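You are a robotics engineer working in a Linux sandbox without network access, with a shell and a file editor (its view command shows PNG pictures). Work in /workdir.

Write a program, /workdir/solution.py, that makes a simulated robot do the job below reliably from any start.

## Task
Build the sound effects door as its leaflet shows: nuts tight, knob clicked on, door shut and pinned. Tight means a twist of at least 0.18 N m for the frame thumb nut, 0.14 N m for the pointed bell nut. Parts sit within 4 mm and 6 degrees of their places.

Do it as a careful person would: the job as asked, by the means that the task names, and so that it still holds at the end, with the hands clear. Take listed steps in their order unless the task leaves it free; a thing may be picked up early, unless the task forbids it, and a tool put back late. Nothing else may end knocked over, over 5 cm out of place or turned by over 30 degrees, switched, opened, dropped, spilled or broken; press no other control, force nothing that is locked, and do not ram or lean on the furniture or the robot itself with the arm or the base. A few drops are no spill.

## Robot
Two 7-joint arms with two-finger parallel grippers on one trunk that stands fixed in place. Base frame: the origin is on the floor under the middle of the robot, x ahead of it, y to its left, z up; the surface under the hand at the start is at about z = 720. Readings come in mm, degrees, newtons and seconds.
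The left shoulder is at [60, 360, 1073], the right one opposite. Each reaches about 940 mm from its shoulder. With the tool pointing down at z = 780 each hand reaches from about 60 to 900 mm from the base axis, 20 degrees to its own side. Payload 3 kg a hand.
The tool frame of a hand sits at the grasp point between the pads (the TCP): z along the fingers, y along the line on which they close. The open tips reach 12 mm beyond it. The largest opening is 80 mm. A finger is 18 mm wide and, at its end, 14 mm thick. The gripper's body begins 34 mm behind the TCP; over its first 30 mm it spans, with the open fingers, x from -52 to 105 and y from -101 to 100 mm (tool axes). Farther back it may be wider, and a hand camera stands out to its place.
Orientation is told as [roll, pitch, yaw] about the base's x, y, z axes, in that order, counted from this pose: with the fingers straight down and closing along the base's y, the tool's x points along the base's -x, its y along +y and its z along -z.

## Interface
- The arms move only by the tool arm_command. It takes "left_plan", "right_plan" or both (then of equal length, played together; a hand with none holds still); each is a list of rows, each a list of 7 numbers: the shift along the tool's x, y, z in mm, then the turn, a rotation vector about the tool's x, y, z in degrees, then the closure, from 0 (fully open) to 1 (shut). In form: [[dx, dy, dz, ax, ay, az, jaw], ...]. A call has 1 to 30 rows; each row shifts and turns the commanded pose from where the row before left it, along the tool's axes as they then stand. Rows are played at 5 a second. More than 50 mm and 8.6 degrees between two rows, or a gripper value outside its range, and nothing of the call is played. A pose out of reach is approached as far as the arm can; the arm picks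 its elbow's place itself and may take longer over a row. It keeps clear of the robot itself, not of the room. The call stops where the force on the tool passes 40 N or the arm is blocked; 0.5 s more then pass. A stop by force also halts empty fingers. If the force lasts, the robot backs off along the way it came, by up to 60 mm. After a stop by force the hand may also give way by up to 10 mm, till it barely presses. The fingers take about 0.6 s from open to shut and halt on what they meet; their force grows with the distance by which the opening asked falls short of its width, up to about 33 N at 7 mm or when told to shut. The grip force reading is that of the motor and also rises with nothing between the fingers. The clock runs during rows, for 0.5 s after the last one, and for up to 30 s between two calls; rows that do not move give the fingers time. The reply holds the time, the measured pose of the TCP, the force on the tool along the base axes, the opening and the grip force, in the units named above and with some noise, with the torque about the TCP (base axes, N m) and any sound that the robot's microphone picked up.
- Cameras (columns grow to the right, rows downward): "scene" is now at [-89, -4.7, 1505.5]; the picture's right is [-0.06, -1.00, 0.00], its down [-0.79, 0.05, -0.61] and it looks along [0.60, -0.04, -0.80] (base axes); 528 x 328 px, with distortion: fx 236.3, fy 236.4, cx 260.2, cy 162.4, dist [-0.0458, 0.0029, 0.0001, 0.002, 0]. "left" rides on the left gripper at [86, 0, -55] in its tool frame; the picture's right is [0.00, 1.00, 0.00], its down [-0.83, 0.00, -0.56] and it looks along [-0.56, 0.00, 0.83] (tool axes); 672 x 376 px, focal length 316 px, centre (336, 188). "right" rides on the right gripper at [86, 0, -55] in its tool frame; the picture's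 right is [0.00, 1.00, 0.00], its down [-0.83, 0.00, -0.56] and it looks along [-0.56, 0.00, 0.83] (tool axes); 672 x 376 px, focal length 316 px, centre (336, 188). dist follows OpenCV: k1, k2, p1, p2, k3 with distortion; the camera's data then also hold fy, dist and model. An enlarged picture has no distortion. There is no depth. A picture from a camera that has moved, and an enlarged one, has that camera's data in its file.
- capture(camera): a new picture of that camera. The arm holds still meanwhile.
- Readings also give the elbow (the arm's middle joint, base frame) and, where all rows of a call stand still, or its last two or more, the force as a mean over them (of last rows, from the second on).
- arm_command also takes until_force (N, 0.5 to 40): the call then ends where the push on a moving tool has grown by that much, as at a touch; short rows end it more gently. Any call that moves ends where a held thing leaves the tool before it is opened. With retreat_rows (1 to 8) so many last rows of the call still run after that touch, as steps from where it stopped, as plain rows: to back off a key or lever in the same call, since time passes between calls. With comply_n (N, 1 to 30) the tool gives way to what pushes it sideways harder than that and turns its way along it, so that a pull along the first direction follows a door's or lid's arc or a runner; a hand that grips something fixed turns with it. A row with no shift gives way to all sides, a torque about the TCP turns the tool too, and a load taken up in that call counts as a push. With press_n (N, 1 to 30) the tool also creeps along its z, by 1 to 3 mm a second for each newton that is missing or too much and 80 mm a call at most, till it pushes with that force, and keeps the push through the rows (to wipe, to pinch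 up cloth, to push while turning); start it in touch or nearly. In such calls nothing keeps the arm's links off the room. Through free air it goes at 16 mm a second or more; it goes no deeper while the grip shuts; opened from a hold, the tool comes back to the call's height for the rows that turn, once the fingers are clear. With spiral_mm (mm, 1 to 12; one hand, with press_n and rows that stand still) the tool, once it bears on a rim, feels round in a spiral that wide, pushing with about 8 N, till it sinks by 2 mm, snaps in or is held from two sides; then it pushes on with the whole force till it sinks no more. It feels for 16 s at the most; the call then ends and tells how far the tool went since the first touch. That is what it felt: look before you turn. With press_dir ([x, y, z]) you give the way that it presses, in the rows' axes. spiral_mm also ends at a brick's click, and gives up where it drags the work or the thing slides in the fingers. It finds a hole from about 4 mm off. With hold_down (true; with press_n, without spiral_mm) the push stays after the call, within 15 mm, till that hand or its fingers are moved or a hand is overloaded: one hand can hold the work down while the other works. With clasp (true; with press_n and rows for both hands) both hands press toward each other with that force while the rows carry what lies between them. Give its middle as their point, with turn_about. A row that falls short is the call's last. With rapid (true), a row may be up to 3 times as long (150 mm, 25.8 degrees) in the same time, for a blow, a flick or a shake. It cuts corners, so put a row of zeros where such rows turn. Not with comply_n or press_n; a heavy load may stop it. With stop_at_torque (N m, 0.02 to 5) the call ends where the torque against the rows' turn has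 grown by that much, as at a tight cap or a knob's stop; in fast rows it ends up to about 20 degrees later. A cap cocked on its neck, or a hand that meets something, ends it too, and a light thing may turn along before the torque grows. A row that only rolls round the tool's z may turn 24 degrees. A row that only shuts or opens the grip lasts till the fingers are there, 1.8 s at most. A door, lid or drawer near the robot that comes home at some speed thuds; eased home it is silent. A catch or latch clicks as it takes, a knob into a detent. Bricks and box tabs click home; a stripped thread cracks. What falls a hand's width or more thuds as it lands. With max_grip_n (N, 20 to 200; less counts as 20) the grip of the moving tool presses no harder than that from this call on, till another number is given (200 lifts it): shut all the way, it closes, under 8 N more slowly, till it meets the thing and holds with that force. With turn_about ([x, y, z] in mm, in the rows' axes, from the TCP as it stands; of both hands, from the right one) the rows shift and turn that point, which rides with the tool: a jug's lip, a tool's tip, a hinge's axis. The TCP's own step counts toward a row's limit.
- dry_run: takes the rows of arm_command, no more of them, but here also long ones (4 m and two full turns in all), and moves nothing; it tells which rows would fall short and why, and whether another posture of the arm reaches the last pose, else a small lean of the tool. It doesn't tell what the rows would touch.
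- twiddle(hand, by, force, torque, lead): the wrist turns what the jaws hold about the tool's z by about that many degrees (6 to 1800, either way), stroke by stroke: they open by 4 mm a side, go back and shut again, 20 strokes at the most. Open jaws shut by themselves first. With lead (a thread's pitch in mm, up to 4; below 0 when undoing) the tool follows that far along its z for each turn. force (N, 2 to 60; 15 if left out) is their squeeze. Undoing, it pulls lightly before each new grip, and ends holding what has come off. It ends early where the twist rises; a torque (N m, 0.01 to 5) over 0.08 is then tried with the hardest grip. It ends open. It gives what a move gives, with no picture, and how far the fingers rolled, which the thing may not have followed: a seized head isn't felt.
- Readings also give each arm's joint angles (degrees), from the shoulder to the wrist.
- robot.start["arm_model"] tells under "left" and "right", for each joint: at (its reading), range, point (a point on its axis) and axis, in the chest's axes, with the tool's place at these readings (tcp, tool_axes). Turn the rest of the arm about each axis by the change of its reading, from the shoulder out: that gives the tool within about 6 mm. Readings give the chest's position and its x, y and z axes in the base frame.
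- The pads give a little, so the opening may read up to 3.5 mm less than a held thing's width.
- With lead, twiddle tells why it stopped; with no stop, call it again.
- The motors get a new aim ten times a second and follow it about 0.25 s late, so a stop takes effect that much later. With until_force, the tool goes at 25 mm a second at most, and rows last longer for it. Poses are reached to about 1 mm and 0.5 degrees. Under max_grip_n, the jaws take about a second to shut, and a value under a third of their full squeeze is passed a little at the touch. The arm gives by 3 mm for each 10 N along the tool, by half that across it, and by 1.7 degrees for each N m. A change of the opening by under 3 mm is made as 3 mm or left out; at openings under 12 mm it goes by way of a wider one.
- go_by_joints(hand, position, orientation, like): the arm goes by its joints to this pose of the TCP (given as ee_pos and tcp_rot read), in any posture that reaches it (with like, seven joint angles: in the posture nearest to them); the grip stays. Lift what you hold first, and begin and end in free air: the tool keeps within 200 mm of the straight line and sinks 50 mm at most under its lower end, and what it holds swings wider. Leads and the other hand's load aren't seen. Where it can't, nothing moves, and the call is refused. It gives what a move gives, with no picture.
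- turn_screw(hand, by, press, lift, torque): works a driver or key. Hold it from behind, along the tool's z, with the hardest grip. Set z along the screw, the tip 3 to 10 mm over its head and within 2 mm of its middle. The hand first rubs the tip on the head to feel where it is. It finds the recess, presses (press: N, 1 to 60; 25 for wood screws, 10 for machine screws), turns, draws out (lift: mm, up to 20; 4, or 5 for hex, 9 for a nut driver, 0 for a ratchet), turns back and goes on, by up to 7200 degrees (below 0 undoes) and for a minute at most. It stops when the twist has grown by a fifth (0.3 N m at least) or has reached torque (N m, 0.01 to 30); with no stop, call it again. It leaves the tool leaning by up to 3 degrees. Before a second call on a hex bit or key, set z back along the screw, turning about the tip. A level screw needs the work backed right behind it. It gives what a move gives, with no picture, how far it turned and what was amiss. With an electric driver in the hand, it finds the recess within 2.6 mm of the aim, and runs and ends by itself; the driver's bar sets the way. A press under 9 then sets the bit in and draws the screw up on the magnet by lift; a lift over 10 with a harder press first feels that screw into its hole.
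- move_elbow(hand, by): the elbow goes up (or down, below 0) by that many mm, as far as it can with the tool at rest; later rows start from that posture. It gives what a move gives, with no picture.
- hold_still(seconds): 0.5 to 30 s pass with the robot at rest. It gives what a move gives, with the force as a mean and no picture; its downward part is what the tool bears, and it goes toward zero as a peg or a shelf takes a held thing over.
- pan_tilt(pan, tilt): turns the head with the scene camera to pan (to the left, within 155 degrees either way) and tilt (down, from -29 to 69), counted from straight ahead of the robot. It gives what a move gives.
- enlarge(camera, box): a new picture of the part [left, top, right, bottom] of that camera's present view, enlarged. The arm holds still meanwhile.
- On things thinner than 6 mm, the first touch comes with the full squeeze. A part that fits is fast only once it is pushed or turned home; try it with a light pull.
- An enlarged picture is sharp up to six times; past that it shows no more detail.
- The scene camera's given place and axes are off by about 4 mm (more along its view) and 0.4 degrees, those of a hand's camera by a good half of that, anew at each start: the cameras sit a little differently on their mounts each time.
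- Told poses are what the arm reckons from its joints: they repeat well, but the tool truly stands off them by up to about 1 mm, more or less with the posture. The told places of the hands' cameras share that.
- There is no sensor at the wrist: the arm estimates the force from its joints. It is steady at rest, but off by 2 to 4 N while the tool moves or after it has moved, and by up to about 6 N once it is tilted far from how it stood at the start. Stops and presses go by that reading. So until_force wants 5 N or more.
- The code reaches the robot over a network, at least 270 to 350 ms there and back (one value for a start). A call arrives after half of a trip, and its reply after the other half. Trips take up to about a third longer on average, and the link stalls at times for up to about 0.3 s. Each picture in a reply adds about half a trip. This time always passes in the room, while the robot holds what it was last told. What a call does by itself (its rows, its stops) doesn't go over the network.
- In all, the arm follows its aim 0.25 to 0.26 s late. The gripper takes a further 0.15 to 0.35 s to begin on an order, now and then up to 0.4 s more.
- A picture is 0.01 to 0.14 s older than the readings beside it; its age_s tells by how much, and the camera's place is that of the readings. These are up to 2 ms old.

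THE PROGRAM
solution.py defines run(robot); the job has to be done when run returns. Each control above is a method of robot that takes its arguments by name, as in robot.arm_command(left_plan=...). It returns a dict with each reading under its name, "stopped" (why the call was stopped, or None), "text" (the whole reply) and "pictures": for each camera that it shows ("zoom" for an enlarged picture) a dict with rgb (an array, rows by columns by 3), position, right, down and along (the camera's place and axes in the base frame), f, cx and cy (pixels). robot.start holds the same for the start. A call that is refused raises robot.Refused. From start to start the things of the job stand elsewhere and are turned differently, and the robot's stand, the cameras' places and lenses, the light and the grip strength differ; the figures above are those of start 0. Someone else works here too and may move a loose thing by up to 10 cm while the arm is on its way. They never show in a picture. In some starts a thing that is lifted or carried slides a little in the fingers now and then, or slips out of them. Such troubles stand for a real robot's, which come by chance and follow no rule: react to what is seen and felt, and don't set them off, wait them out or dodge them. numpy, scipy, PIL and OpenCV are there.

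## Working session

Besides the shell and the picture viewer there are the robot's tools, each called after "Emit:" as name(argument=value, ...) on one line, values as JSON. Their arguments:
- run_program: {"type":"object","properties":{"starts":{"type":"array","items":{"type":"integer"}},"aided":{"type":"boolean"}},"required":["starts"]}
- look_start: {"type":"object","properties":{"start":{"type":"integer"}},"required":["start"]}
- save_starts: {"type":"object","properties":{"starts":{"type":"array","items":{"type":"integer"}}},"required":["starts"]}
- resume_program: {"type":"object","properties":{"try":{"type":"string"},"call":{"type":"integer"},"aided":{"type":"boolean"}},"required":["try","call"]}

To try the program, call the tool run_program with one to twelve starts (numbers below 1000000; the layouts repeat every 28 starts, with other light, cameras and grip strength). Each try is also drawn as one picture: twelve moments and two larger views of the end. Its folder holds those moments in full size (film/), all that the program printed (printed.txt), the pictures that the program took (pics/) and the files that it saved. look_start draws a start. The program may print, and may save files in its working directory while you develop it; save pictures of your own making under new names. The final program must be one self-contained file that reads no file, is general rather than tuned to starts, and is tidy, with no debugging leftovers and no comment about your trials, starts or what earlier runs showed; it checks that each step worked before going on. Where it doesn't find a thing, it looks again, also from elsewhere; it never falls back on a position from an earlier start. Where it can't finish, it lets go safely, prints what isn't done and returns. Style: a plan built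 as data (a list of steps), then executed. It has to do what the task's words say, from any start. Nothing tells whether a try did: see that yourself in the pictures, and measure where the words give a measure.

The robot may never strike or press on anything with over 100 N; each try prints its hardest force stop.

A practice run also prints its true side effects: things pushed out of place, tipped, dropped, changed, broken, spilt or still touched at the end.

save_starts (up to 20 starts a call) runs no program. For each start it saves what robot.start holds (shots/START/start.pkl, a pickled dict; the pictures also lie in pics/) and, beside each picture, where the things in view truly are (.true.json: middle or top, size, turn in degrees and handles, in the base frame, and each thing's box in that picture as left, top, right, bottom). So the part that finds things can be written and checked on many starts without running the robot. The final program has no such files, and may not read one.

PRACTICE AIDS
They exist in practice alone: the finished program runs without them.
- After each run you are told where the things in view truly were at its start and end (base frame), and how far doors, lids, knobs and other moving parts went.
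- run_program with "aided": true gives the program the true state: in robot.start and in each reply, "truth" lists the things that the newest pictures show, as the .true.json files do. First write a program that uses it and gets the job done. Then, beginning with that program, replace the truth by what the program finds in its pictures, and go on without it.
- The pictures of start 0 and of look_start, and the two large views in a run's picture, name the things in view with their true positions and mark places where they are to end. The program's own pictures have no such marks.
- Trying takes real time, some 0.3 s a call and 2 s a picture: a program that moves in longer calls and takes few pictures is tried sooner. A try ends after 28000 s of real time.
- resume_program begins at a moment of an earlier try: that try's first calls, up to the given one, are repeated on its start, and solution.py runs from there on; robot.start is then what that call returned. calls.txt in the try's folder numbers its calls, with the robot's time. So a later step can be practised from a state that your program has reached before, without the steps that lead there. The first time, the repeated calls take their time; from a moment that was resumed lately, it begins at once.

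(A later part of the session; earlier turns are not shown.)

```bash
cd /workdir; cat src/47_find.py
```

```text
# ---------------------------------------------------------------- finding things by colour and outline

ANY = (-999, 999)
TEAK, BEECH = (ANY, (0, 59), (0.2, 9)), (ANY, (55, 86), (0.22, 9))
PAINTS = {  # ranges of lightness, hue and saturation, all counted from the table's own colour
    "table": ((-0.7, 0.3), ANY, (-1, 0.045)),
    "plain": ((-0.8, 9), ANY, (-1, 0.22)),
    "leaflet": ((0.1, 9), ANY, (0.03, 0.2)),
    "plinth": TEAK, "door rest": TEAK, "pin block": TEAK,
    "hinge post": BEECH, "latch post": BEECH, "lintel": BEECH,
    "door": ((-9, -0.2), (68, 175), (0.18, 9)),
    "bell nut": (ANY, (68, 90), (0.5, 9)),
    "pin": (ANY, (-15, 25), (0.4, 9)),
    "thumb nut": ((-9, -0.4), ANY, (-1, 0.2)),
    "knob": ((-0.15, 9), (0, 110), (0.045, 0.32)),
    "dome": ((-0.8, 9), (0, 110), (0.03, 0.2)),
}


def ground(middle, radius, spacing):
    """Points of the table's plane within a circle."""
    ticks = np.arange(-radius, radius + 1, spacing)
    x, y = (axis.ravel() for axis in np.meshgrid(ticks, ticks))
    return np.c_[x + middle[0], y + middle[1], 0 * x + TABLE_Z][np.hypot(x, y) <= radius]


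class Search:
    """Looks for things that rest on the table in one picture, whose middle shows mostly the table."""

    def __init__(self, picture):
        self.picture, self.maps = picture, {}
        self.middle = picture.eye[:3, 3] + picture.eye[:3, 2] * (TABLE_Z - picture.eye[2, 3]) / picture.eye[2, 2]
        bare = ground(self.middle, 220, 6)
        logs = np.log(cv2.GaussianBlur(picture.rgb.astype(np.float32), (0, 0), 1.2) + 6)
        tints = np.dstack([logs.mean(axis=2), logs[..., 0] - logs[..., 1], logs[..., 1] - logs[..., 2]])
        bare = bare[~hidden(bare, picture.eye[:3, 3], picture.blockers)]
        samples = np.array([self.read(tint, bare, np.nan) for tint in tints.transpose(2, 0, 1)]).T
        samples = np.vstack([samples[np.isfinite(samples[:, 0])], [[4.8, 0.03, 0.05]] * 20])
        for _ in range(2):
            off_colour = np.hypot(*(samples - np.median(samples, axis=0)).T[1:])
            samples = samples[np.argsort(off_colour)[:len(samples) * 2 // 3]]
        light, red, yellow = (tints - np.median(samples, axis=0)).transpose(2, 0, 1)
        self.measures = light, np.degrees(np.arctan2(yellow, red)), np.hypot(red, yellow)

    def read(self, image, points, beyond):
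        """The image's values where the points show."""
        return self.lookup(image, apply(inv(self.picture.eye), points), beyond)

    def lookup(self, image, local, beyond):
        pixels = np.where(local[..., 2:] > 20, self.picture.pixels(local), -1).astype(np.float32)
        rows = np.resize(pixels, (pixels.size // 2048 + 1, 1024, 2))
        values = cv2.remap(image.astype(np.float32, copy=False), rows, None, cv2.INTER_NEAREST, borderValue=beyond)
        return values.ravel()[:pixels.size // 2].reshape(pixels.shape[:-1])

    def painted(self, kind):
        """For each pixel, from 0 to 1, how well it matches the paint of this kind of thing."""
        if kind not in self.maps:
            margins = [np.minimum(measure - low, high - measure) / softness
                       for measure, (low, high), softness in zip(self.measures, PAINTS[kind], (0.2, 6, 0.03))]
            self.maps[kind] = np.clip(np.min(margins, axis=0) + 0.5, 0, 1).astype(np.float32)
        return self.maps[kind]

    def edge_distances(self):
        """For each of eight directions, how far every pixel is from an edge that runs about that way."""
        slopes = [cv2.Sobel(self.picture.smooth(1.0), cv2.CV_32F, *order) for order in ((1, 0), (0, 1))]
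        strongest = np.hypot(*slopes).argmax(axis=2)[..., None]
        across, down = (np.take_along_axis(slope, strongest, 2)[..., 0] for slope in slopes)
        edges, bins = cv2.Canny(np.int16(across), np.int16(down), 16, 34, L2gradient=True) > 0, np.arctan2(down, across) * 8 / np.pi
        return [cv2.distanceTransform(np.uint8(~(edges & (np.abs((bins - k + 4) % 8 - 4) < 0.9))), cv2.DIST_L2, 3)
                for k in range(8)]

    def colour_scores(self, stencil, kind, places, yaw):
        """How well a thing at each place would cover its paint, with the bare table round it."""
        to_eye, paint = inv(self.picture.eye), self.painted(kind)
        local = np.float32(apply(to_eye, places))[:, None]
        inside, around = (local + np.float32(points @ (to_eye @ turn(Z, yaw))[:3, :3].T) for points in stencil)
        return (self.lookup(paint, inside, 0.4).mean(axis=1)
                + 0.3 * self.lookup(self.painted("table") - paint, around, 0).mean(axis=1))

    def paint_scores(self, thing, poses, solids):
        """How well a thing would cover its paint in each of many like poses."""
        eye = self.picture.eye
        seen = ~hidden(apply(poses[0], thing.body), eye[:3, 3], solids + self.picture.blockers)
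        paint = self.lookup(self.painted(thing.kind), apply_each(inv(eye) @ poses, thing.body[seen]), np.nan)
        return np.nansum(paint, axis=1) / np.maximum(np.isfinite(paint).sum(axis=1), len(seen) / 3)

    def outline_scores(self, thing, poses, tolerance, solids):
        """How near to the picture's edges a thing's edges would lie in each of many poses like the first."""
        eye, pose = self.picture.eye, poses[0]
        points, tangents, _ = thing.shape.contour(apply(inv(pose), eye[:3, 3]))
        few = np.arange(0, len(points), len(points) // 160 + 1)
        few = few[~hidden(apply(pose, points[few]), eye[:3, 3], thing.shape.placed(pose) + solids)]
        run = np.subtract(*(self.picture.project(apply(pose, ends[few])) for ends in (points + tangents, points)))
        bins = np.rint(np.arctan2(run[:, 0], -run[:, 1]) * 8 / np.pi) % 8
        local, reach = apply_each(inv(eye) @ poses, points[few]), tolerance * self.picture.f
        misses = [self.lookup(self.edge_distances[k], local[:, bins == k], np.nan) * local[:, bins == k, 2] / reach
                  for k in range(8)]
        return np.nan_to_num(np.maximum(1 - np.hstack(misses), 0), nan=0.4).sum(axis=1) / max(len(few), 30)

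    def guesses(self, thing, rest, area, solids):
        """The likeliest spots of a thing, first by its paint and then by its outline, and how coarse they are."""
        stencil, eye = (apply(rest, thing.body), thing.surround(rest)), self.picture.eye[:3, 3]
        size = np.linalg.norm(stencil[1], axis=1).max()
        spacing = float(np.clip(size / 9, 3, 14))
        yaws, places = thing.yaws(rest, 4 if size > 200 else 6 if size > 60 else 10), area(spacing)
        centres = places + stencil[0][:, 2].mean() * Z
        to_paint = cv2.distanceTransform(np.uint8(self.painted(thing.kind) < 0.7), cv2.DIST_L2, 3)
        near = self.read(to_paint, centres, 0) * np.linalg.norm(centres - eye, axis=1) / self.picture.f < size / 2
        near &= self.picture.shows(self.picture.project(centres))
        places = places[near][~hidden(centres[near], eye, solids + self.picture.blockers)]
        scores, spots = np.array([self.colour_scores(stencil, thing.kind, places, yaw) for yaw in yaws]), []
        least, moves = max(0.45, scores.max(initial=0) - 0.35), ground((0, 0), 3.5 * spacing, spacing / 2) - TABLE_Z * Z
        moves = moves[np.argsort(np.linalg.norm(moves, axis=1))]
        for _ in range(14):
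            if scores.max(initial=0) <= least:
                break
            place = places[scores.max(axis=0).argmax()]
            close = np.linalg.norm(places - place, axis=1) < 3.2 * spacing
            by_yaw, cases = scores[:, close].max(axis=1), []
            for yaw in yaws[by_yaw > by_yaw.max() - 0.25]:
                around = frame(np.tile(turn(Z, yaw)[:3, :3], (len(moves), 1, 1)), place + moves)
                both = (self.colour_scores(stencil, thing.kind, place + moves, yaw) / 2
                        + self.outline_scores(thing, around @ rest, spacing * 0.8, solids))
                cases.append((both.max(), around[both.argmax()]))
            spots += best_first(cases)[:3]
            scores[:, close] = 0
        return [spot for _, spot in best_first(spots)[:7]], spacing

    def judge(self, thing, rest, spot, spacing, solids, lean):
        """From 0 to 1 how well the picture bears a guess out, and the pose that it refines to."""
        chain = [Unknown(spot, (spacing, spacing, 1.5 + lean, 0.1 + lean, 0.1 + lean, 8)), rest]
        view = (self.picture, [self.picture.eye], self.picture.blockers, [])
        reaches = np.maximum(np.multiply((0.6, 0.3, 0.15, 0), spacing), 1.2)
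        share, = fit([view], [(thing.shape, chain)], solids, reaches)
        pose = chain_pose(chain)
        return share * min(1.0, 0.25 + self.paint_scores(thing, pose[None], solids)[0]), pose

    def find(self, thing, rests, middle, radius, others, table, lean):
        """The score, pose and rest for each place within a circle at which the thing seems to be, the best first.

        It may be off its rest by about lean (mm and degrees). What lies right against the leaflet
        counts for less: it may be one of the leaflet's drawings.
        """
        solids, found = [solid for other in others for solid in other.solids()], [(0.0, None, None)]
        points = np.vstack([other.points() for other in others] + [[0, 0, 1e4]])
        printed = cKDTree(np.vstack([other.points()[:, :2] for other in others if other.kind == "leaflet"] + [[0, 0]]))

        def area(floor, spacing):
            places = ground(middle, radius, spacing)
            places = places[table.margin(places) > -30]
            if floor > TABLE_Z + 20:
                places = places[near_to(points[np.abs(points[:, 2] - floor) < 30], places, thing.size / 2)]
            return places[~near_to(points[points[:, 2] > floor + 5], places, 8)]

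        for rest in rests:
            floor = TABLE_Z + apply(rest, thing.skin)[:, 2].min()
            spots, spacing = self.guesses(thing, rest, functools.partial(area, floor), solids)
            for spot in spots:
                score, pose = self.judge(thing, rest, spot, spacing, solids, lean)
                if not overlaps(thing, pose, solids, 3 + lean):
                    by_leaflet = printed.query(apply(pose, thing.skin[::3])[:, :2])[0].min() < 12
                    found.append((score * (0.75 if by_leaflet else 1), pose, rest))
        return best_first(found)


def best_first(cases):
    return sorted(cases, key=lambda case: -case[0])


def near_to(points, places, distance):
    """Which places lie within a distance of any of the points, seen from above."""
    return cKDTree(points[:, :2]).query(places[:, :2], distance_upper_bound=distance)[0] < distance


def overlaps(thing, pose, solids, depth):
    """Whether a thing at a pose would stick so deep in one of the solids."""
    points = apply(pose, thing.skin[::3])
    return any(distance_to(apply(inv(at), points), half, is_round).min() < -depth for at, half, is_round in solids)


def climb(thing, pose, searches, solids):
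    """Moves a guess, free in all ways, to where several pictures bear it out best."""
    scatter = np.diag(np.square([6 + thing.size / 16] * 3 + [12] * 3))
    for tolerance in np.geomspace(4 + thing.size / 20, 1.5, 10):
        steps = np.vstack([np.zeros(6), CHANCE.multivariate_normal(np.zeros(6), scatter, 500)])
        middle = pose @ shift(thing.centre)
        poses = middle @ from_twist(steps) @ shift(-thing.centre)
        scores = sum(search.outline_scores(thing, poses, tolerance, solids) + search.paint_scores(thing, poses, solids)
                     for search in searches)
        best = steps[np.argsort(-scores)[:20]]
        pose, scatter = middle @ from_twist(best.mean(axis=0)) @ shift(-thing.centre), np.cov(best.T) + scatter / 6
    return pose


class Table:
    """How far the table reaches, and what stands on it that is no part of the job."""

    CELL, CORNER, CELLS = 4.0, np.array([100.0, -1100.0]), (350, 550)

    def __init__(self, search):
        self.clutter = np.zeros((0, 3))
        x, y = np.indices(self.CELLS) * self.CELL + self.CORNER[:, None, None]
        self.grid = np.dstack([x, y, 0 * x + TABLE_Z])
        grey = cv2.morphologyEx(np.uint8(search.read(search.painted("table"), self.grid, 0) > 0.5),
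                                cv2.MORPH_OPEN, np.ones((4, 4)))
        _, labels, stats, _ = cv2.connectedComponentsWithStats(grey, connectivity=4)
        largest = np.uint8(labels == 1 + np.argmax(stats[1:, cv2.CC_STAT_AREA], keepdims=True))
        top = cv2.fillConvexPoly(0 * grey, cv2.convexHull(cv2.findNonZero(largest)), 1)
        self.margins = self.CELL * (cv2.distanceTransform(top, cv2.DIST_L2, 3) - cv2.distanceTransform(1 - top, cv2.DIST_L2, 3))

    def margin(self, points):
        """How far inside the table's edge the points lie."""
        cells = np.clip(np.rint((points[..., :2] - self.CORNER) / self.CELL), 0, np.subtract(self.CELLS, 1)).astype(int)
        return self.margins[cells[..., 0], cells[..., 1]]

    def note_clutter(self, search, solids):
        """Whatever is coloured or dark beside the known solids counts as a heap, the wider the higher."""
        picture = search.picture
        taken = (search.read(search.painted("plain"), self.grid, 1) < 0.5) & (self.margins > 25)
        taken[taken] = ~hidden(self.grid[taken], picture.eye[:3, 3], solids + picture.blockers, 12)
        taken = cv2.morphologyEx(np.uint8(taken), cv2.MORPH_CLOSE, np.ones((4, 4)))
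        heights = 8 + 1.5 * self.CELL * cv2.distanceTransform(taken, cv2.DIST_L2, 3)
        self.clutter = (self.grid + np.minimum(heights, 60)[..., None] * Z)[taken > 0][::2]

    def clear_round(self, points):
        self.clutter = self.clutter[~near_to(points, self.clutter, 20)]
```

```bash
cd /workdir; cat src/70_cell.py src/77_survey.py
```

```text
# ---------------------------------------------------------------- the robot and its table

PADS = shift(0, 0, PAD_MIDDLE)
SLIDE_IN_HAND = (0.7, 0.3, 0.7, 0.7, 1.5, 0.7)
LOOSE_ON_TABLE = (6, 6, 0.7, 0.1, 0.1, 5)
FREE = (5, 5, 5, 5, 5, 5)
NEAR, WIDE, WIDEST = (1.5, 1.2, 0.8, 0.8), (5, 2.5, 1.2, 0.8), (12, 8, 5, 2.5, 1.2, 0.8)
SLIDES = (4, -4, 8, -8, 13, -13, 20, -20)
STANCE_ERROR = (1.2, 1.2, 1.2, 0.12, 0.12, 0.12)
NEARLY_SHUT = 2


class Cell:
    """The robot, the things on its table and what is known of where they are."""

    def __init__(self, robot):
        self.robot, self.readings = robot, dict(robot.start)
        self.arms = [Arm(self, side) for side in ("left", "right")]
        self.table, self.scene_lens, self.pan = None, np.eye(4), robot.start["head pan, tilt"][0]
        self.done, self.ajar = [], NEARLY_SHUT
        self.things = {kind: Thing(kind, kind) for kind in SHAPES if kind != "thumb nut"}
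        self.things.update({name: Thing(name, "thumb nut") for name in ("first nut", "second nut")})

    def __getitem__(self, name):
        return self.things[name]

    def call(self, control, **arguments):
        try:
            reply = getattr(self.robot, control)(**arguments)
        except self.robot.Refused as refusal:
            raise Trouble(f"{control} was refused: {refusal}") from None
        self.readings.update(reply)
        reply["stopped"] = reply.get("stopped") or next((key for key in reply if "out of reach" in key), None)
        for arm in self.arms:
            if arm.load:
                self.move(arm.load, arm.pose @ arm.in_hand)
        return reply

    def nudge(self, moves, rows=1):
        """Shifts the aims of both hands at once."""
        plans = {f"{arm.side}_plan": [[*(move @ arm.pose[:3, :3] / rows).tolist(), 0, 0, 0, arm.jaw]] * rows
                 for arm, move in moves.items()}
        return self.call("arm_command", **plans)

    def known(self):
        return [thing for thing in self.things.values() if thing.pose is not None]

    def built(self):
        return [self["plinth"]] + [thing for thing in self.things.values() if thing.fitted_by]

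    def companions(self, thing):
        """A thing, and what goes with it where someone moves it."""
        return {"plinth": self.built(), "door": [thing, self["door rest"]]}.get(thing.kind, [thing])

    def move(self, thing, pose):
        """Takes a thing to be at a pose, with all that is fitted to it."""
        for other in self.built()[1:]:
            if other.fitted_by.host == thing.name:
                self.move(other, pose @ inv(thing.pose) @ other.pose)
        thing.pose = pose

    def loose(self):
        return [thing for thing in self.known() if not thing.fitted_by and not self.holder(thing)]

    def holder(self, thing):
        return next((arm for arm in self.arms if arm.load is thing), None)

    def room(self, solids=(), without=()):
        """The things that no hand holds, and further solids that are given with many poses."""
        points = [thing.points() for thing in self.known() if not self.holder(thing) and thing not in without]
        points += [self.table.clutter] if self.table else []
        return Room(np.vstack(points + [skin(every(solids), 16.0), [[0, 0, 0]]]))

    def robot_solids(self):
        return [solid for arm in self.arms for solid in single(arm.solids(arm.joints, loaded=False))]

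    def enlarge(self, picture, point, across):
        """An enlarged picture that is about so many mm high round a point, if the point is in view."""
        local = apply(inv(picture.eye), point)
        if local[2] < 20 or not picture.shows(picture.pixels(local)):
            return []
        half = picture.size / 2 / np.clip(picture.size[1] * local[2] / (picture.f * across), 1.5, 6)
        middle = np.clip(picture.pixels(local) + 0.5, half, picture.size - half)
        reply = self.call("enlarge", camera=picture.camera, box=np.r_[middle - half, middle + half].tolist())
        return [Picture(reply["pictures"]["zoom"], picture.camera, picture.stance, picture.lens, picture.blockers)]

    def park(self):
        for arm in sorted(self.arms, key=lambda arm: -abs(arm.pose[1, 3])):
            arm.park()

    def overview(self, aside=0):
        """One sharp picture of all the table within reach, pieced together from enlargements of the scene."""
        self.park()
        self.call("pan_tilt", pan=self.pan + aside, tilt=48)
        scene, tiles = self.robot.start["pictures"]["scene"], []
        half = np.array(scene["rgb"].shape[1::-1]) / 2 * scene["f"] / OVERVIEW_FOCUS
        for sight in map(np.array, itertools.product((0, -0.49, 0.49), (-0.12, 0.17, -0.41))):
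            middle = sight * (1 + scene["dist"][0] * (sight @ sight)) * scene["f"] + (scene["cx"], scene["cy"])
            reply = self.call("enlarge", camera="scene", box=np.r_[middle - half, middle + half].tolist())
            tiles.append(reply["pictures"]["zoom"])
        return Picture(stitched(tiles), "scene", told_pose(tiles[0]), self.scene_lens, self.robot_solids())

    def chain(self, thing, chains, camera, doubt=1.0, slid=0):
        """The links of a thing's pose, with the freedoms that it has where it is."""
        if thing not in chains:
            arm, step = self.holder(thing), thing.fitted_by
            if arm:
                slide = np.multiply(SLIDE_IN_HAND, (doubt, 1, doubt, 1, doubt, 1))
                slide += 0 if camera == arm.side else STANCE_ERROR
                chains[thing] = [arm.pose, Unknown(PADS @ turn(Y, slid), slide), inv(PADS) @ arm.in_hand]
            elif step:
                pivot = Unknown(inv(self[step.host].pose) @ thing.pose @ shift(step.pivot), step.play)
                chains[thing] = self.chain(self[step.host], chains, camera) + [pivot, inv(shift(step.pivot))]
            elif thing.rest is None:
                chains[thing] = [Unknown(thing.pose @ shift(thing.centre), FREE), shift(-thing.centre)]
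            else:
                chains[thing] = [Unknown(thing.spot(), LOOSE_ON_TABLE), thing.rest]
        return chains[thing]

    def attempt(self, pictures, things, reaches, slid=0):
        """One fit of things to pictures: the things' chains and the shares of their edges that were found."""
        camera, chains, errors = pictures[0].camera, {}, {id(pictures[0].stance): np.eye(4)}
        views = [(picture, [picture.stance, errors.setdefault(id(picture.stance), Unknown(np.eye(4), STANCE_ERROR)),
                            picture.lens], picture.blockers, []) for picture in pictures]
        items = [(thing.shape, self.chain(thing, chains, camera, reaches[0] / 1.5, slid)) for thing in things]
        others = [solid for thing in self.known() if thing not in things for solid in thing.solids()]
        return chains, np.array(fit(views, items, others, reaches))

    def measure(self, pictures, things, needed=None, least=0.5):
        """Fits things to pictures, in the terms of the first picture's stance.

        Returns the needed things that agree too little with the pictures; if there are any, nothing changes.
        """
        chains, shares = self.attempt(pictures, things, NEAR)
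        wider = [(WIDE, 0, 0.97, shares.size), (WIDEST, 0, 0.6, shares.size)]
        wider += [(WIDE, slid, 0.8, 1) for slid in SLIDES if self.holder(things[0])]
        for reaches, slid, enough, count in wider:
            if shares[:count].min() < enough:
                other_chains, other_shares = self.attempt(pictures, things, reaches, slid)
                if other_shares.sum() > shares.sum() + (0.06 if slid else 0.02):
                    chains, shares = other_chains, other_shares
        unseen = [thing for thing, share in zip(things, shares) if share < least and thing in (needed or things)]
        if not unseen:
            moved = list(things) + (self.built() if self["plinth"] in chains else [])
            for thing, chain in [(thing, self.chain(thing, chains, pictures[0].camera)) for thing in moved]:
                thing.pose = chain_pose(chain)
                if self.holder(thing):
                    self.holder(thing).in_hand = chain_pose(chain[1:])
        return unseen


# ---------------------------------------------------------------- finding the kit

LARGE = ("plinth", "door", "hinge post", "latch post", "lintel")
SMALL = ("first nut", "second nut", "bell nut", "pin", "knob", "dome")
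FAINT, LIKELY, CONFIRMED, SURE = 0.3, 0.5, 0.62, 0.8
LEAN = 8
TABLE_TOP = slab((0, -2000, 0), (2000, 2000, TABLE_Z))
SCENE_ERROR, MOUNT_ERROR = (4, 4, 5, 0.4, 0.4, 0.4), (3, 3, 3, 0.3, 0.3, 0.3)


def sightings(cell, search, thing, rests, middle, radius, lean=0):
    others = [other for other in cell.known() if other not in cell.companions(thing) and not cell.holder(other)]
    return search.find(thing, rests, middle, radius, others, cell.table, lean)


def relocate(cell, thing, pose, rest):
    cell.move(thing, pose)
    thing.rest = rest
    if rest is None:
        thing.rest_as_it_is()
    elif rest is LAID_OUT["door"]:
        cell["door rest"].pose = thing.spot()


def hand_view(cell, point, distance, elevation, unlike=()):
    """A picture of a point by the nearest empty hand that can see it, from another side than some others; or None."""
    sides = itertools.product(range(0, 360, 30), (elevation, elevation - 15, elevation - 30))
    eyes = [aim(point, side, lowered, distance) for side, lowered in sides]
    solids = [solid for thing in cell.known() for solid in thing.solids()]
    sights = [(point + 35 * unit(eye[:3, 3] - point))[None] for eye in eyes]
    costs = [1 + eye[2, 2] + 3 * hidden(sight, eye[:3, 3], solids)[0] + CHANCE.uniform(0, 0.2)
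             + sum(3 * (eye[:3, 2] @ picture.eye[:3, 2]) ** 4 for picture in unlike) for eye, sight in zip(eyes, sights)]
    for arm in sorted(cell.arms, key=lambda arm: np.linalg.norm(arm.shoulder - point)):
        posture, _ = viewpoint(cell, arm, eyes, costs, arm.other.berth(arm.other.waiting()))
        if posture is not None and not arm.load:
            arm.other.park()
            arm.set_opening(80)
            arm.travel(posture)
            return arm.capture()
    return None


def views(cell, near):
    """Pictures in which to search, each with a circle: first round a place, then farther and from elsewhere."""
    overview = cell.overview()
    yield overview, near, 220
    yield hand_view(cell, near, 400, 85), near, 300
    yield overview, near, 800
    for aside in (40, -40):
        yield cell.overview(aside), 700 * heading(cell.pan + aside), 500
    places = ground(near, 620, 280)
    for place in sorted(places[cell.table.margin(places) > 0], key=lambda place: np.linalg.norm(place - near)):
        yield hand_view(cell, place, 420, 70), place, 300


def confirm(cell, thing, pose):
    """Whether a close look finds the thing, as it is laid out, about where it seemed to be."""
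    middle = apply(pose, thing.centre)
    with supposing(cell):
        relocate(cell, thing, pose, LAID_OUT[thing.kind])
        picture = hand_view(cell, middle, 190 + thing.size / 2, 65)
    if picture is None:
        return False
    score, pose, rest = sightings(cell, Search(picture), thing, [LAID_OUT[thing.kind]], middle, 25 + thing.size / 5)[0]
    if score > CONFIRMED:
        relocate(cell, thing, pose, rest)
    return score > CONFIRMED


def fallen_rests(thing):
    """The ways in which a part may lie on the table or on the plinth, or stand in its holder."""
    raised = [shift(0, 0, PLINTH_HEIGHT) @ rest for rest in RESTS[thing.kind]]
    return RESTS[thing.kind] + raised + ([LAID_OUT["door"]] if thing.kind == "door" else [])


def weigh(cell, thing, pose, rest, pictures, searches):
    """The score, pose and rest that a guess comes to in several pictures; with no rest it is free in all ways."""
    standing = rest is LAID_OUT["door"]
    solids = [solid for other in cell.known() if not (standing and other.kind == "door rest") for solid in other.solids()]
    with supposing(cell):
        thing.pose, thing.rest = pose if rest is not None else climb(thing, pose, searches, solids), rest
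        chains, (share,) = cell.attempt(pictures, [thing], WIDE if rest is not None else (2.5, 1.2, 0.8))
    pose = chain_pose(chains[thing])
    paint = np.mean([search.paint_scores(thing, pose[None], solids) for search in searches])
    if overlaps(thing, pose, solids + [TABLE_TOP], 3):
        return 0.0, pose, rest
    return share * min(1.0, 0.25 + paint) * (1 if rest is not None else 0.92), pose, rest


def examine(cell, thing, pose):
    """Whether close looks from two sides find the thing, however it lies, about where it seemed to be."""
    pictures, searches, guesses = [], [], []
    for _ in range(2):
        with supposing(cell):
            thing.pose, middle = pose, apply(pose, thing.centre)
            picture = hand_view(cell, middle, 190 + thing.size / 2, 65, [search.picture for search in searches])
        if picture is None:
            break
        searches.append(Search(picture))
        found = sightings(cell, searches[-1], thing, fallen_rests(thing), middle, 45 + thing.size / 5, LEAN)
        guesses += [case for case in distinct(found, thing) if case[0] > FAINT][:8]
        if not guesses:
            return False
        pose = best_first(guesses)[0][1]
        pictures += [picture] + (cell.enlarge(picture, apply(pose, thing.centre), 80) if thing.kind in ROUND else [])
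    cases = [(0.0, None, None)] + [weigh(cell, thing, pose, rest, pictures, searches) for _, pose, rest in guesses]
    if best_first(cases)[0][0] < SURE:
        cases += [weigh(cell, thing, pose, None, pictures, searches) for _, pose, _ in guesses]
    score, pose, rest = best_first(cases)[0]
    if score > LIKELY:
        relocate(cell, thing, pose, rest)
    return score > LIKELY


def distinct(sighted, thing):
    """The sightings that are not much like a better one."""
    kept = []
    for case in sighted[:-1]:
        points = apply(case[1], [thing.centre, thing.centre + 30 * Z])
        if not any(rest is case[2] and np.abs(apply(pose, [thing.centre, thing.centre + 30 * Z]) - points).max() < 6
                   for _, pose, rest in kept):
            kept.append(case)
    return kept


def locate(cell, thing, near, fallen):
    """Finds a thing that is not where it was thought to be, beginning near a place."""
    rests, lean, least, check = (fallen_rests(thing), LEAN, FAINT, examine) if fallen else (
        [LAID_OUT[thing.kind]], 0, LIKELY, confirm)
    tried = [np.full(3, np.inf)]
    for picture, middle, radius in views(cell, near * (1, 1, 0) + TABLE_Z * Z):
        found, count = sightings(cell, Search(picture), thing, rests, middle, radius, lean) if picture else [], len(tried)
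        for score, pose, _ in found:
            middle = apply(pose, thing.centre) if score > least and len(tried) < count + 2 else None
            if middle is not None and np.linalg.norm(tried - middle, axis=1).min() > 30:
                tried.append(middle)
                if check(cell, thing, pose):
                    return cell.table.clear_round(thing.points())
    raise Trouble(f"the {thing.name} is not found")


def mount_from_fingers(pictures):
    """The share of the open fingers' edges that the best fit finds, and how the camera sits according to it."""
    cases = []
    for guess in itertools.product((-4, 0, 4), (-4, 0, 4), (-5, 0, 5)):
        mount = Unknown(np.eye(4), MOUNT_ERROR)
        mount.pose = shift(guess)
        views = [(picture, [LENS, mount], [], []) for picture in pictures]
        cases.append((fit(views, [(open_fingers(), [np.eye(4)])], reaches=(2.5, 1.2, 0.7))[0], mount))
    return max(cases, key=lambda case: case[0])


def calibrate(cell, arm):
    """Finds how a hand's camera sits on its mount, from the hand's fingers and two views of the plinth."""
    plinth, pictures = cell["plinth"], []
    arm.other.park()
    arm.set_opening(80)
    for _ in range(2):
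        eyes = [aim(plinth.pose[:3, 3], side, 60, 260) for side in range(0, 360, 30)]
        costs = [sum(8 * max(eye[:2, 2] @ earlier.eye[:2, 2], 0) for earlier in pictures) for eye in eyes]
        posture, _ = viewpoint(cell, arm, eyes, costs, arm.other.berth())
        if posture is None:
            raise Trouble(f"the {arm.side} hand cannot see the plinth")
        arm.travel(posture)
        pictures.append(arm.capture())
    fingers = [closer for side in (46, -46) for closer in cell.enlarge(pictures[-1], apply(arm.pose, (0, side, 3)), 30)]
    finger_share, mount = mount_from_fingers(fingers)
    item = plinth.shape, cell.chain(plinth, {}, arm.side)
    stances = [[picture.stance, Unknown(np.eye(4), np.divide(STANCE_ERROR, 2)), LENS] for picture in pictures]
    plinth_share, = fit([(picture, stance + [mount.pose], picture.blockers, []) for picture, stance in zip(pictures, stances)],
                        [item], reaches=(8, 4, 2))
    if min(finger_share, plinth_share) < 0.6:
        raise Trouble(f"the {arm.side} camera's view does not agree with its place")
    fit([(picture, stance + [mount], picture.blockers, [item]) for picture, stance in zip(pictures, stances)]
        + [(picture, [LENS, mount], [], [(open_fingers(), [np.eye(4)])]) for picture in fingers], [], reaches=(2, 1.2, 0.7))
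    arm.lens, plinth.pose = LENS @ mount.pose, chain_pose(item[1])


def trim_scene_camera(cell, picture, plinth_spread):
    """Finds how the scene camera sits on its mount, and measures the things on the table anew."""
    things, error = cell.loose(), Unknown(np.eye(4), SCENE_ERROR)
    error.pose = picture.lens
    spreads = [plinth_spread if thing is cell["plinth"] else 12 for thing in things]
    chains = [[Unknown(thing.spot(), (spread, spread, 0.3, 0.1, 0.1, spread / 4)), thing.rest]
              for thing, spread in zip(things, spreads)]
    items = [(thing.shape, chain) for thing, chain in zip(things, chains)]
    fit([(picture, [picture.stance, error], picture.blockers, [])], items, reaches=(8, 4, 2, 1.2))
    for thing, chain in zip(things, chains):
        thing.pose = chain_pose(chain)
    cell.scene_lens = picture.lens = error.pose
    picture.eye = picture.stance @ picture.lens


def survey(cell):
    """Finds everything that the head sees, and returns the parts that a hand should look at."""
    search = Search(cell.overview())
    cell.table, doubtful = Table(search), []
    for thing in cell.known():
        thing.lose()
    for name in LARGE + ("leaflet", "pin block") + SMALL:
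        thing, plinth = cell[name], cell["plinth"].pose
        middle = search.middle if plinth is None else plinth[:3, 3]
        score, thing.pose, _ = sightings(cell, search, thing, [thing.rest], middle, 480)[0]
        if name in SMALL or name in LARGE and score < SURE:
            doubtful.append(thing)
        if score < LIKELY - 0.05:
            thing.pose = None
        elif name in LARGE:
            trim_scene_camera(cell, search.picture, 12)
        if name == "lintel" and cell["door"].pose is not None:
            cell["door rest"].pose = cell["door"].spot()
    return doubtful


def find_kit(cell):
    """Finds all parts, and how the three cameras sit."""
    doubtful = survey(cell)
    for thing in [cell["plinth"]] + [thing for thing in doubtful if thing is not cell["plinth"]]:
        if thing.pose is None or not confirm(cell, thing, thing.pose):
            thing.pose = None
            locate(cell, thing, 600 * heading(cell.pan), fallen=False)
        if thing is cell["plinth"]:
            for arm in sorted(cell.arms, key=lambda arm: np.linalg.norm(arm.pose[:3, 3] - thing.pose[:3, 3])):
                calibrate(cell, arm)
    search = Search(cell.overview())
    trim_scene_camera(cell, search.picture, 0.5)
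    cell.table.note_clutter(search, [solid for thing in cell.known() for solid in thing.solids()])
```

```bash
cd /workdir; cat src/75_choice.py
```

```text
# ---------------------------------------------------------------- choosing hands, grips and viewpoints

STAND_OFF, LIFT, HOVER = 75.0, 55.0, 9.0
HAND_OVER_COST, FAIR_VIEW, GOOD_ENOUGH = 1.0, 2.4, 3.0


@dataclass(eq=False)
class Stand:
    """An arm with a grip at a part, whose axes are counted anew by a symmetry."""
    arm: Arm
    grip: Grip
    symmetry: np.ndarray = None
    postures: np.ndarray = None
    cost: float = 0.0
    backing: np.ndarray = None      # the other arm's postures if it has to take the push


@dataclass
class Way:
    """The stands in which a part is held in turn, and the meetings at which it changes hands."""
    stands: list
    meetings: list
    cost: float


def stands(cell, part, grips, path, backings=None):
    """For each arm and grip the best stand on a path of tool poses, a function of the tool's pose in the part."""
    helpers = {arm: backings(arm.other) if backings else [(None, 0)] for arm in cell.arms}
    found = []
    for offset in (0, 10, 20) if part.kind in ROUND else (0,):
        cases = list(itertools.product(grips, part.symmetries @ turn(Z, offset)))
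        paths = np.array([path(symmetry @ grip.tool) for grip, symmetry in cases])
        for arm, backing, extra in [(arm, *helper) for arm in cell.arms for helper in helpers[arm]]:
            helper = arm.other.berth(backing) if backings else arm.other.solids(arm.other.parked, loaded=False)
            postures, costs = arm.rate(cell.room(helper, without=[part]), paths, [grip.opening for grip, _ in cases])
            found += [Stand(arm, *cases[i], postures[i], costs[i] + cases[i][0].cost / 2 + extra, backing)
                      for i in np.flatnonzero(np.isfinite(costs))]
        if cheapest(found) < 1:
            break
    return list({(stand.arm, stand.grip): stand for stand in sorted(found, key=lambda stand: -stand.cost)}.values())


def cheapest(found):
    return min((stand.cost for stand in found), default=np.inf)


def picks(cell, part, pose, grips=None):
    return stands(cell, part, grips or grips_for(part.kind),
                  lambda tool: [pose @ tool @ shift(0, 0, -STAND_OFF), pose @ tool, shift(0, 0, LIFT) @ pose @ tool])


def placings(cell, step):
    part, seat = cell[step.part], step.seat(cell)
    lead_in, home = seat @ shift(0, 0, step.depth + HOVER) @ shift(step.lead_in), seat @ shift(0, 0, step.drop)
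    grips = [grip for grip in grips_for(part.kind) if grip.fits and grip.tilt < step.tilt + 1 and abs(grip.tool[2, 1]) < 0.5]
    backings = functools.partial(fingertip_backings, cell, seat @ shift(0, 0, -step.backed)) if step.backed else None
    return stands(cell, part, grips, lambda tool: [lead_in @ tool, home @ tool, home @ tool @ shift(0, 0, -STAND_OFF)],
                  backings)


def fingertip_backings(cell, point, arm):
    """A few pairs of postures, standing off and close, in which shut fingertips take a push along a pose's -z."""
    tips, push = skin(single(hand_solids(np.eye(4)[None], 0))[len(PALM_SOLIDS):], 3.0), -point[:3, 2]
    paths, costs = [], []
    for aside, down, roll in itertools.product(range(-60, 61, 12), range(0, 61, 12), range(0, 360, 20)):
        along = -apply(turn(Z, aside), push) * np.cos(np.radians(down)) - Z * np.sin(np.radians(down))
        turned = align(Z, along) @ turn(Z, roll)
        depths = apply(turned, tips) @ push
        nearest = apply(turned, tips[depths < depths.min() + 0.5].mean(axis=0))
        if angle_between(along, -push) < 62 and abs(turned[2, 1]) < 0.6:
            paths.append([shift(point[:3, 3] + away * push - nearest) @ turned for away in (40, 10)])
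            costs.append(angle_between(along, -push) / 150)
    postures, rated = arm.rate(cell.room(), np.array(paths), 0)
    return [(postures[i], rated[i] + costs[i]) for i in np.argsort(rated + costs)[:7:3] if np.isfinite(rated[i])]


def swings(cell, ajar):
    """The stands in which a hand can take the door by its top and swing it shut from this angle."""
    door, arc = cell["door"], [door_seat(cell, angle) for angle in np.linspace(ajar, NEARLY_SHUT, 4)]
    if cell.room(without=cell.built()).clearance(carry(np.array(arc), door.shape.solids), 5).min() < 5:
        return []
    with supposing(cell):
        cell["knob"].pose = None
        return stands(cell, door, HOLDS["door"], lambda tool: [arc[0] @ tool @ shift(0, 0, -STAND_OFF)]
                      + [pose @ tool for pose in arc] + [arc[-1] @ tool @ shift(0, 0, -STAND_OFF)])


def meeting(cell, part, giver, taker):
    """Postures in which one stand can hand a part to another, or None."""
    spin = partners(part.kind, giver.grip)[taker.grip]
    tools = {giver.arm: giver.grip.tool, taker.arm: spin @ taker.grip.tool}
    middle = np.mean([tool[:3, 3] for tool in tools.values()], axis=0)
    turns = Rotation.random(1500, random_state=0).as_matrix()
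    inward = {arm: unit([0.4, -np.sign(arm.shoulder[1]), -0.8]) for arm in tools}
    awkward = sum(angle_between(turns @ tool[:3, 2], inward[arm]) ** 2 for arm, tool in tools.items())
    turned = np.array([frame(rotation) @ shift(-middle) for rotation in turns[np.argsort(awkward)[:40]]])
    room = cell.room(without=[part])
    for z, x, y in itertools.product((890, 970, 1070), (430, 520), (0, 130, -130)):
        poses = shift(x, y, z) @ turned
        poses = poses[room.clearance(carry(poses, part.shape.solids), 40) >= 40]
        if not len(poses):
            continue
        rated = [arm.rate(room, np.stack([poses @ tool @ shift(0, 0, -STAND_OFF), poses @ tool], axis=1), 60)
                 for arm, tool in tools.items()]
        costs = rated[0][1] + rated[1][1]
        for i in np.argsort(costs)[:4]:
            if costs[i] < 1.5 and arms_apart(giver.arm, rated[0][0][i], rated[1][0][i]):
                return rated[0][0][i], rated[1][0][i], spin
    return None


def arms_apart(arm, postures, others):
    """Whether each arm's links keep well clear of the whole other arm."""
    return all(Room(skin(every(a.solids(own, loaded=False)), 25.0)).clearance(a.other.link_solids(theirs), 40).min() >= 40
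               for a, own, theirs in ((arm, postures, others), (arm.other, others, postures)))


def best_way(cell, part, starts, ends):
    """The cheapest way from one of the starts to one of the ends, with up to two changes of hands."""
    ways = [Way([start, end], [], start.cost + end.cost) for start in starts for end in ends
            if start.arm is end.arm and start.grip is end.grip]
    best = min(ways, key=lambda way: way.cost, default=Way([], [], np.inf))
    chains = []
    for start, end in itertools.product(starts, ends):
        cost = start.cost + end.cost + HAND_OVER_COST
        if cost < best.cost and start.arm is not end.arm and end.grip in partners(part.kind, start.grip):
            chains.append(Way([start, end], [], cost))
        if cost + HAND_OVER_COST < best.cost and start.arm is end.arm:
            between = [grip for grip in partners(part.kind, start.grip) if grip in partners(part.kind, end.grip)]
            chains += [Way([start, Stand(start.arm.other, grip), end], [], cost + HAND_OVER_COST + grip.cost)
                       for grip in between if end.grip in partners(part.kind, grip)]
    for way in sorted(chains, key=lambda way: way.cost)[:5]:
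        way.meetings = [meeting(cell, part, *pair) for pair in zip(way.stands, way.stands[1:])]
        if all(way.meetings):
            return way
    return best


def first_stands(cell, part):
    arm = cell.holder(part)
    return [Stand(arm, arm.grip)] if arm else picks(cell, part, part.pose)


def way_to_fit(cell, step):
    part = cell[step.part]
    return best_way(cell, part, first_stands(cell, part), placings(cell, step))


@contextlib.contextmanager
def supposing(cell):
    """Whatever is supposed of the things meanwhile is forgotten afterwards."""
    kept = [(thing, thing.pose, thing.rest, thing.fitted_by) for thing in cell.things.values()]
    try:
        yield
    finally:
        for thing, *state in kept:
            thing.pose, thing.rest, thing.fitted_by = state


@contextlib.contextmanager
def foreseeing(cell, step):
    """The table as it will be when this step's turn has come."""
    with supposing(cell):
        for earlier in PLAN[len(cell.done):PLAN.index(step)]:
            cell.move(cell[earlier.part], earlier.seat(cell))
            cell[earlier.part].fitted_by = earlier
        yield


def choose_ajar(cell):
    """Sets how far the door is to stand open while two hands squeeze the knob on."""
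    costs = {}
    for cell.ajar in (NEARLY_SHUT, 30, 55, 80, 105):
        costs[cell.ajar] = 0
        for step in [step for step in PLAN if step.part in ("door", "knob")][:2 if cell.ajar == NEARLY_SHUT else 3]:
            with foreseeing(cell, step):
                found = placings(cell, step) if step.drive else swings(cell, cell.ajar)
            costs[cell.ajar] += cheapest(found)
        if costs[cell.ajar] < GOOD_ENOUGH:
            break
    cell.ajar = min(costs, key=costs.get)


def free_spots(cell, part, rest):
    """Spots of the bare table on which a part could rest so, the roomiest and handiest first."""
    yaws = [0] if part.kind in ROUND and abs(rest[2, 2]) > 0.9 else range(0, 360, 30)
    spots = np.array([on_table(x, y, yaw) for x in range(340, 760, 25) for y in range(-500, 501, 25) for yaw in yaws])
    points = apply_each(spots @ rest, part.skin[::max(1, len(part.skin) // 40)])
    others = np.vstack([thing.points()[::3] for thing in cell.known() if thing is not part] + [cell.table.clutter])
    room = cKDTree(others[:, :2]).query(points[..., :2], distance_upper_bound=70)[0].min(axis=1)
    to_plinth = np.linalg.norm(spots[:, :2, 3] - cell["plinth"].pose[:2, 3], axis=1)
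    costs = (np.maximum(70 - room, 0) / 30 + np.maximum(230 - to_plinth, 0) / 60
             + np.hypot(spots[:, 0, 3] - 480, spots[:, 1, 3] / 2) / 150)
    costs += np.random.default_rng(0).uniform(0, 0.6, len(costs))
    usable = np.flatnonzero((room > 22) & (cell.table.margin(points).min(axis=1) > 40))
    return spots[usable[np.argsort(costs[usable])]]


def better_spots(cell, part):
    """Spots and rests for a part: lying as usual, or else as it has fallen."""
    usual = RESTS[part.kind][0]
    yield from ((spot, usual) for spot in free_spots(cell, part, usual)[:24])
    for rest in RESTS[part.kind][1:]:
        if abs(rest[2, 2] - part.rest[2, 2]) < 0.2:
            yield from ((spot, rest) for spot in free_spots(cell, part, rest)[:8])


def way_to_better_spot(cell, step, cost_as_it_lies=np.inf):
    """A way to a spot from which the part can be fitted better when its turn has come, that spot and the rest on it."""
    part = cell[step.part]
    starts = first_stands(cell, part)
    with foreseeing(cell, step):
        ends = placings(cell, step)
    best, least = None, 2 * cost_as_it_lies
    for spot, rest in better_spots(cell, part):
        if least <= cheapest(starts) + 2 * cheapest(ends) + 1.5:
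            break
        with foreseeing(cell, step):
            later = best_way(cell, part, picks(cell, part, spot @ rest), ends).cost
        if 2 * later < least:
            way = best_way(cell, part, starts, picks(cell, part, spot @ rest))
            if way.cost + 2 * later < least:
                best, least = (way, spot, rest), way.cost + 2 * later
    return best


def aim(target, side, elevation, distance):
    """The pose of a camera that looks at a target from a side."""
    along = -heading(side) * np.cos(np.radians(elevation)) - Z * np.sin(np.radians(elevation))
    right = heading(side + 90)
    return frame(np.array([right, np.cross(along, right), along]).T, target - distance * along)


def viewpoint(cell, arm, eyes, costs, keep_off):
    """The best posture that the arm can get to for one of the camera poses, turned any way about its view; its cost."""
    order = np.argsort(costs)
    order = order[np.isfinite(np.take(costs, order))]
    room, rolls = cell.room(keep_off), [turn(Z, roll) @ inv(LENS) for roll in range(0, 360, 45)]
    best, least, blocked = None, np.inf, 0
    for first in range(0, len(order), 12):
        if costs[order[first]] + 0.4 > least or blocked > 6:
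            break
        batch = np.repeat(order[first:first + 12], len(rolls))
        tools = np.array([eyes[i] @ rolls[k % len(rolls)] for k, i in enumerate(batch)])
        roomy = np.flatnonzero(room.clearance(hand_solids(tools, 80), 35) >= 35)
        if len(roomy):
            postures, rated = arm.rate(room, tools[roomy, None], 80)
            rated += np.take(costs, batch[roomy]) + np.abs(postures[:, 0] - arm.joints).max(axis=1) / 400
            for i in np.argsort(rated)[:3]:
                if rated[i] < least:
                    if arm.route(arm.parked, postures[i, 0], room, [0.8]) is None:
                        blocked += 1
                    else:
                        best, least = postures[i, 0], rated[i]
    return best, least


def watch_posts(cell, step, stand):
    """Postures in which the other hand sees a hovering part meet its place, so that two sides are seen in all; their cost."""
    worker, part, groups = stand.arm, cell[step.part], []
    with supposing(cell):
        hovering = part.pose = step.seat(cell) @ shift(0, 0, step.depth + HOVER) @ stand.symmetry
        for mark in apply(hovering, step.marks):
            for points in (part.points(), np.vstack([thing.points() for thing in cell.built()])):
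                distances = np.linalg.norm(points - mark, axis=1)
                groups.append(CHANCE.choice(points[distances < distances.min() + 25], 80))
        solids = [solid for thing in cell.known() for solid in thing.solids()]
    tool, points = hovering @ stand.grip.tool, np.vstack(groups)
    solids += single(hand_solids(tool[None], stand.grip.width) + worker.link_solids(stand.postures[1]))
    keep_off = worker.berth(stand.postures) + carry(worker.tool(stand.postures[:2]) @ inv(stand.grip.tool), part.shape.solids)
    middle = points.mean(axis=0)

    def shown(eye):
        local = apply(inv(eye), points)
        seen = np.all(np.abs(local[:, :2]) < HAND_VIEW * local[:, 2:], axis=1) & ~hidden(points, eye[:3, 3], solids, -0.8)
        return seen.reshape(len(groups), -1).mean(axis=1).min()

    eyes = [aim(middle, side, elevation, distance) for side in CHANCE.uniform(0, 20) + np.arange(0, 360, 20)
            for elevation in (12, 25, 40, 55) for distance in (230, 320)]
    costs = np.array([4 * max(0.45 - share, 0) if share > 0.08 else np.inf for share in map(shown, eyes)])
    costs += [np.linalg.norm(eye[:3, 3] - middle) / 300 for eye in eyes]
    sights, postures, total = [tool @ LENS] if shown(tool @ LENS) > 0.15 else [], [], []
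    while len(sights) < 2:
        alike = [sum(2 * (unit(middle - sight[:3, 3]) @ eye[:3, 2]) ** 4 for sight in sights) for eye in eyes]
        posture, cost = viewpoint(cell, worker.other, eyes, costs + alike, keep_off)
        if posture is None:
            return [], np.inf
        postures.append(posture)
        total.append(cost)
        sights.append(worker.other.tool(posture) @ LENS)
    return postures, max(total)


def watched_way(cell, step):
    """The best way to fit a part for which the other hand can watch, and that hand's postures."""
    part = cell[step.part]
    starts, ends, best, least = first_stands(cell, part), placings(cell, step), (None, None), np.inf
    for _ in range(5):
        way = best_way(cell, part, starts, ends)
        if way.cost + FAIR_VIEW >= least:
            break
        end = way.stands[-1]
        posts, cost = watch_posts(cell, step, end)
        if way.cost + cost < least:
            best, least = (way, posts), way.cost + cost
        ends.remove(end)
        for other in ends:
            other.cost += np.clip(cost - FAIR_VIEW, 0, 2) / 2 * (other.arm is end.arm)
    return best
```

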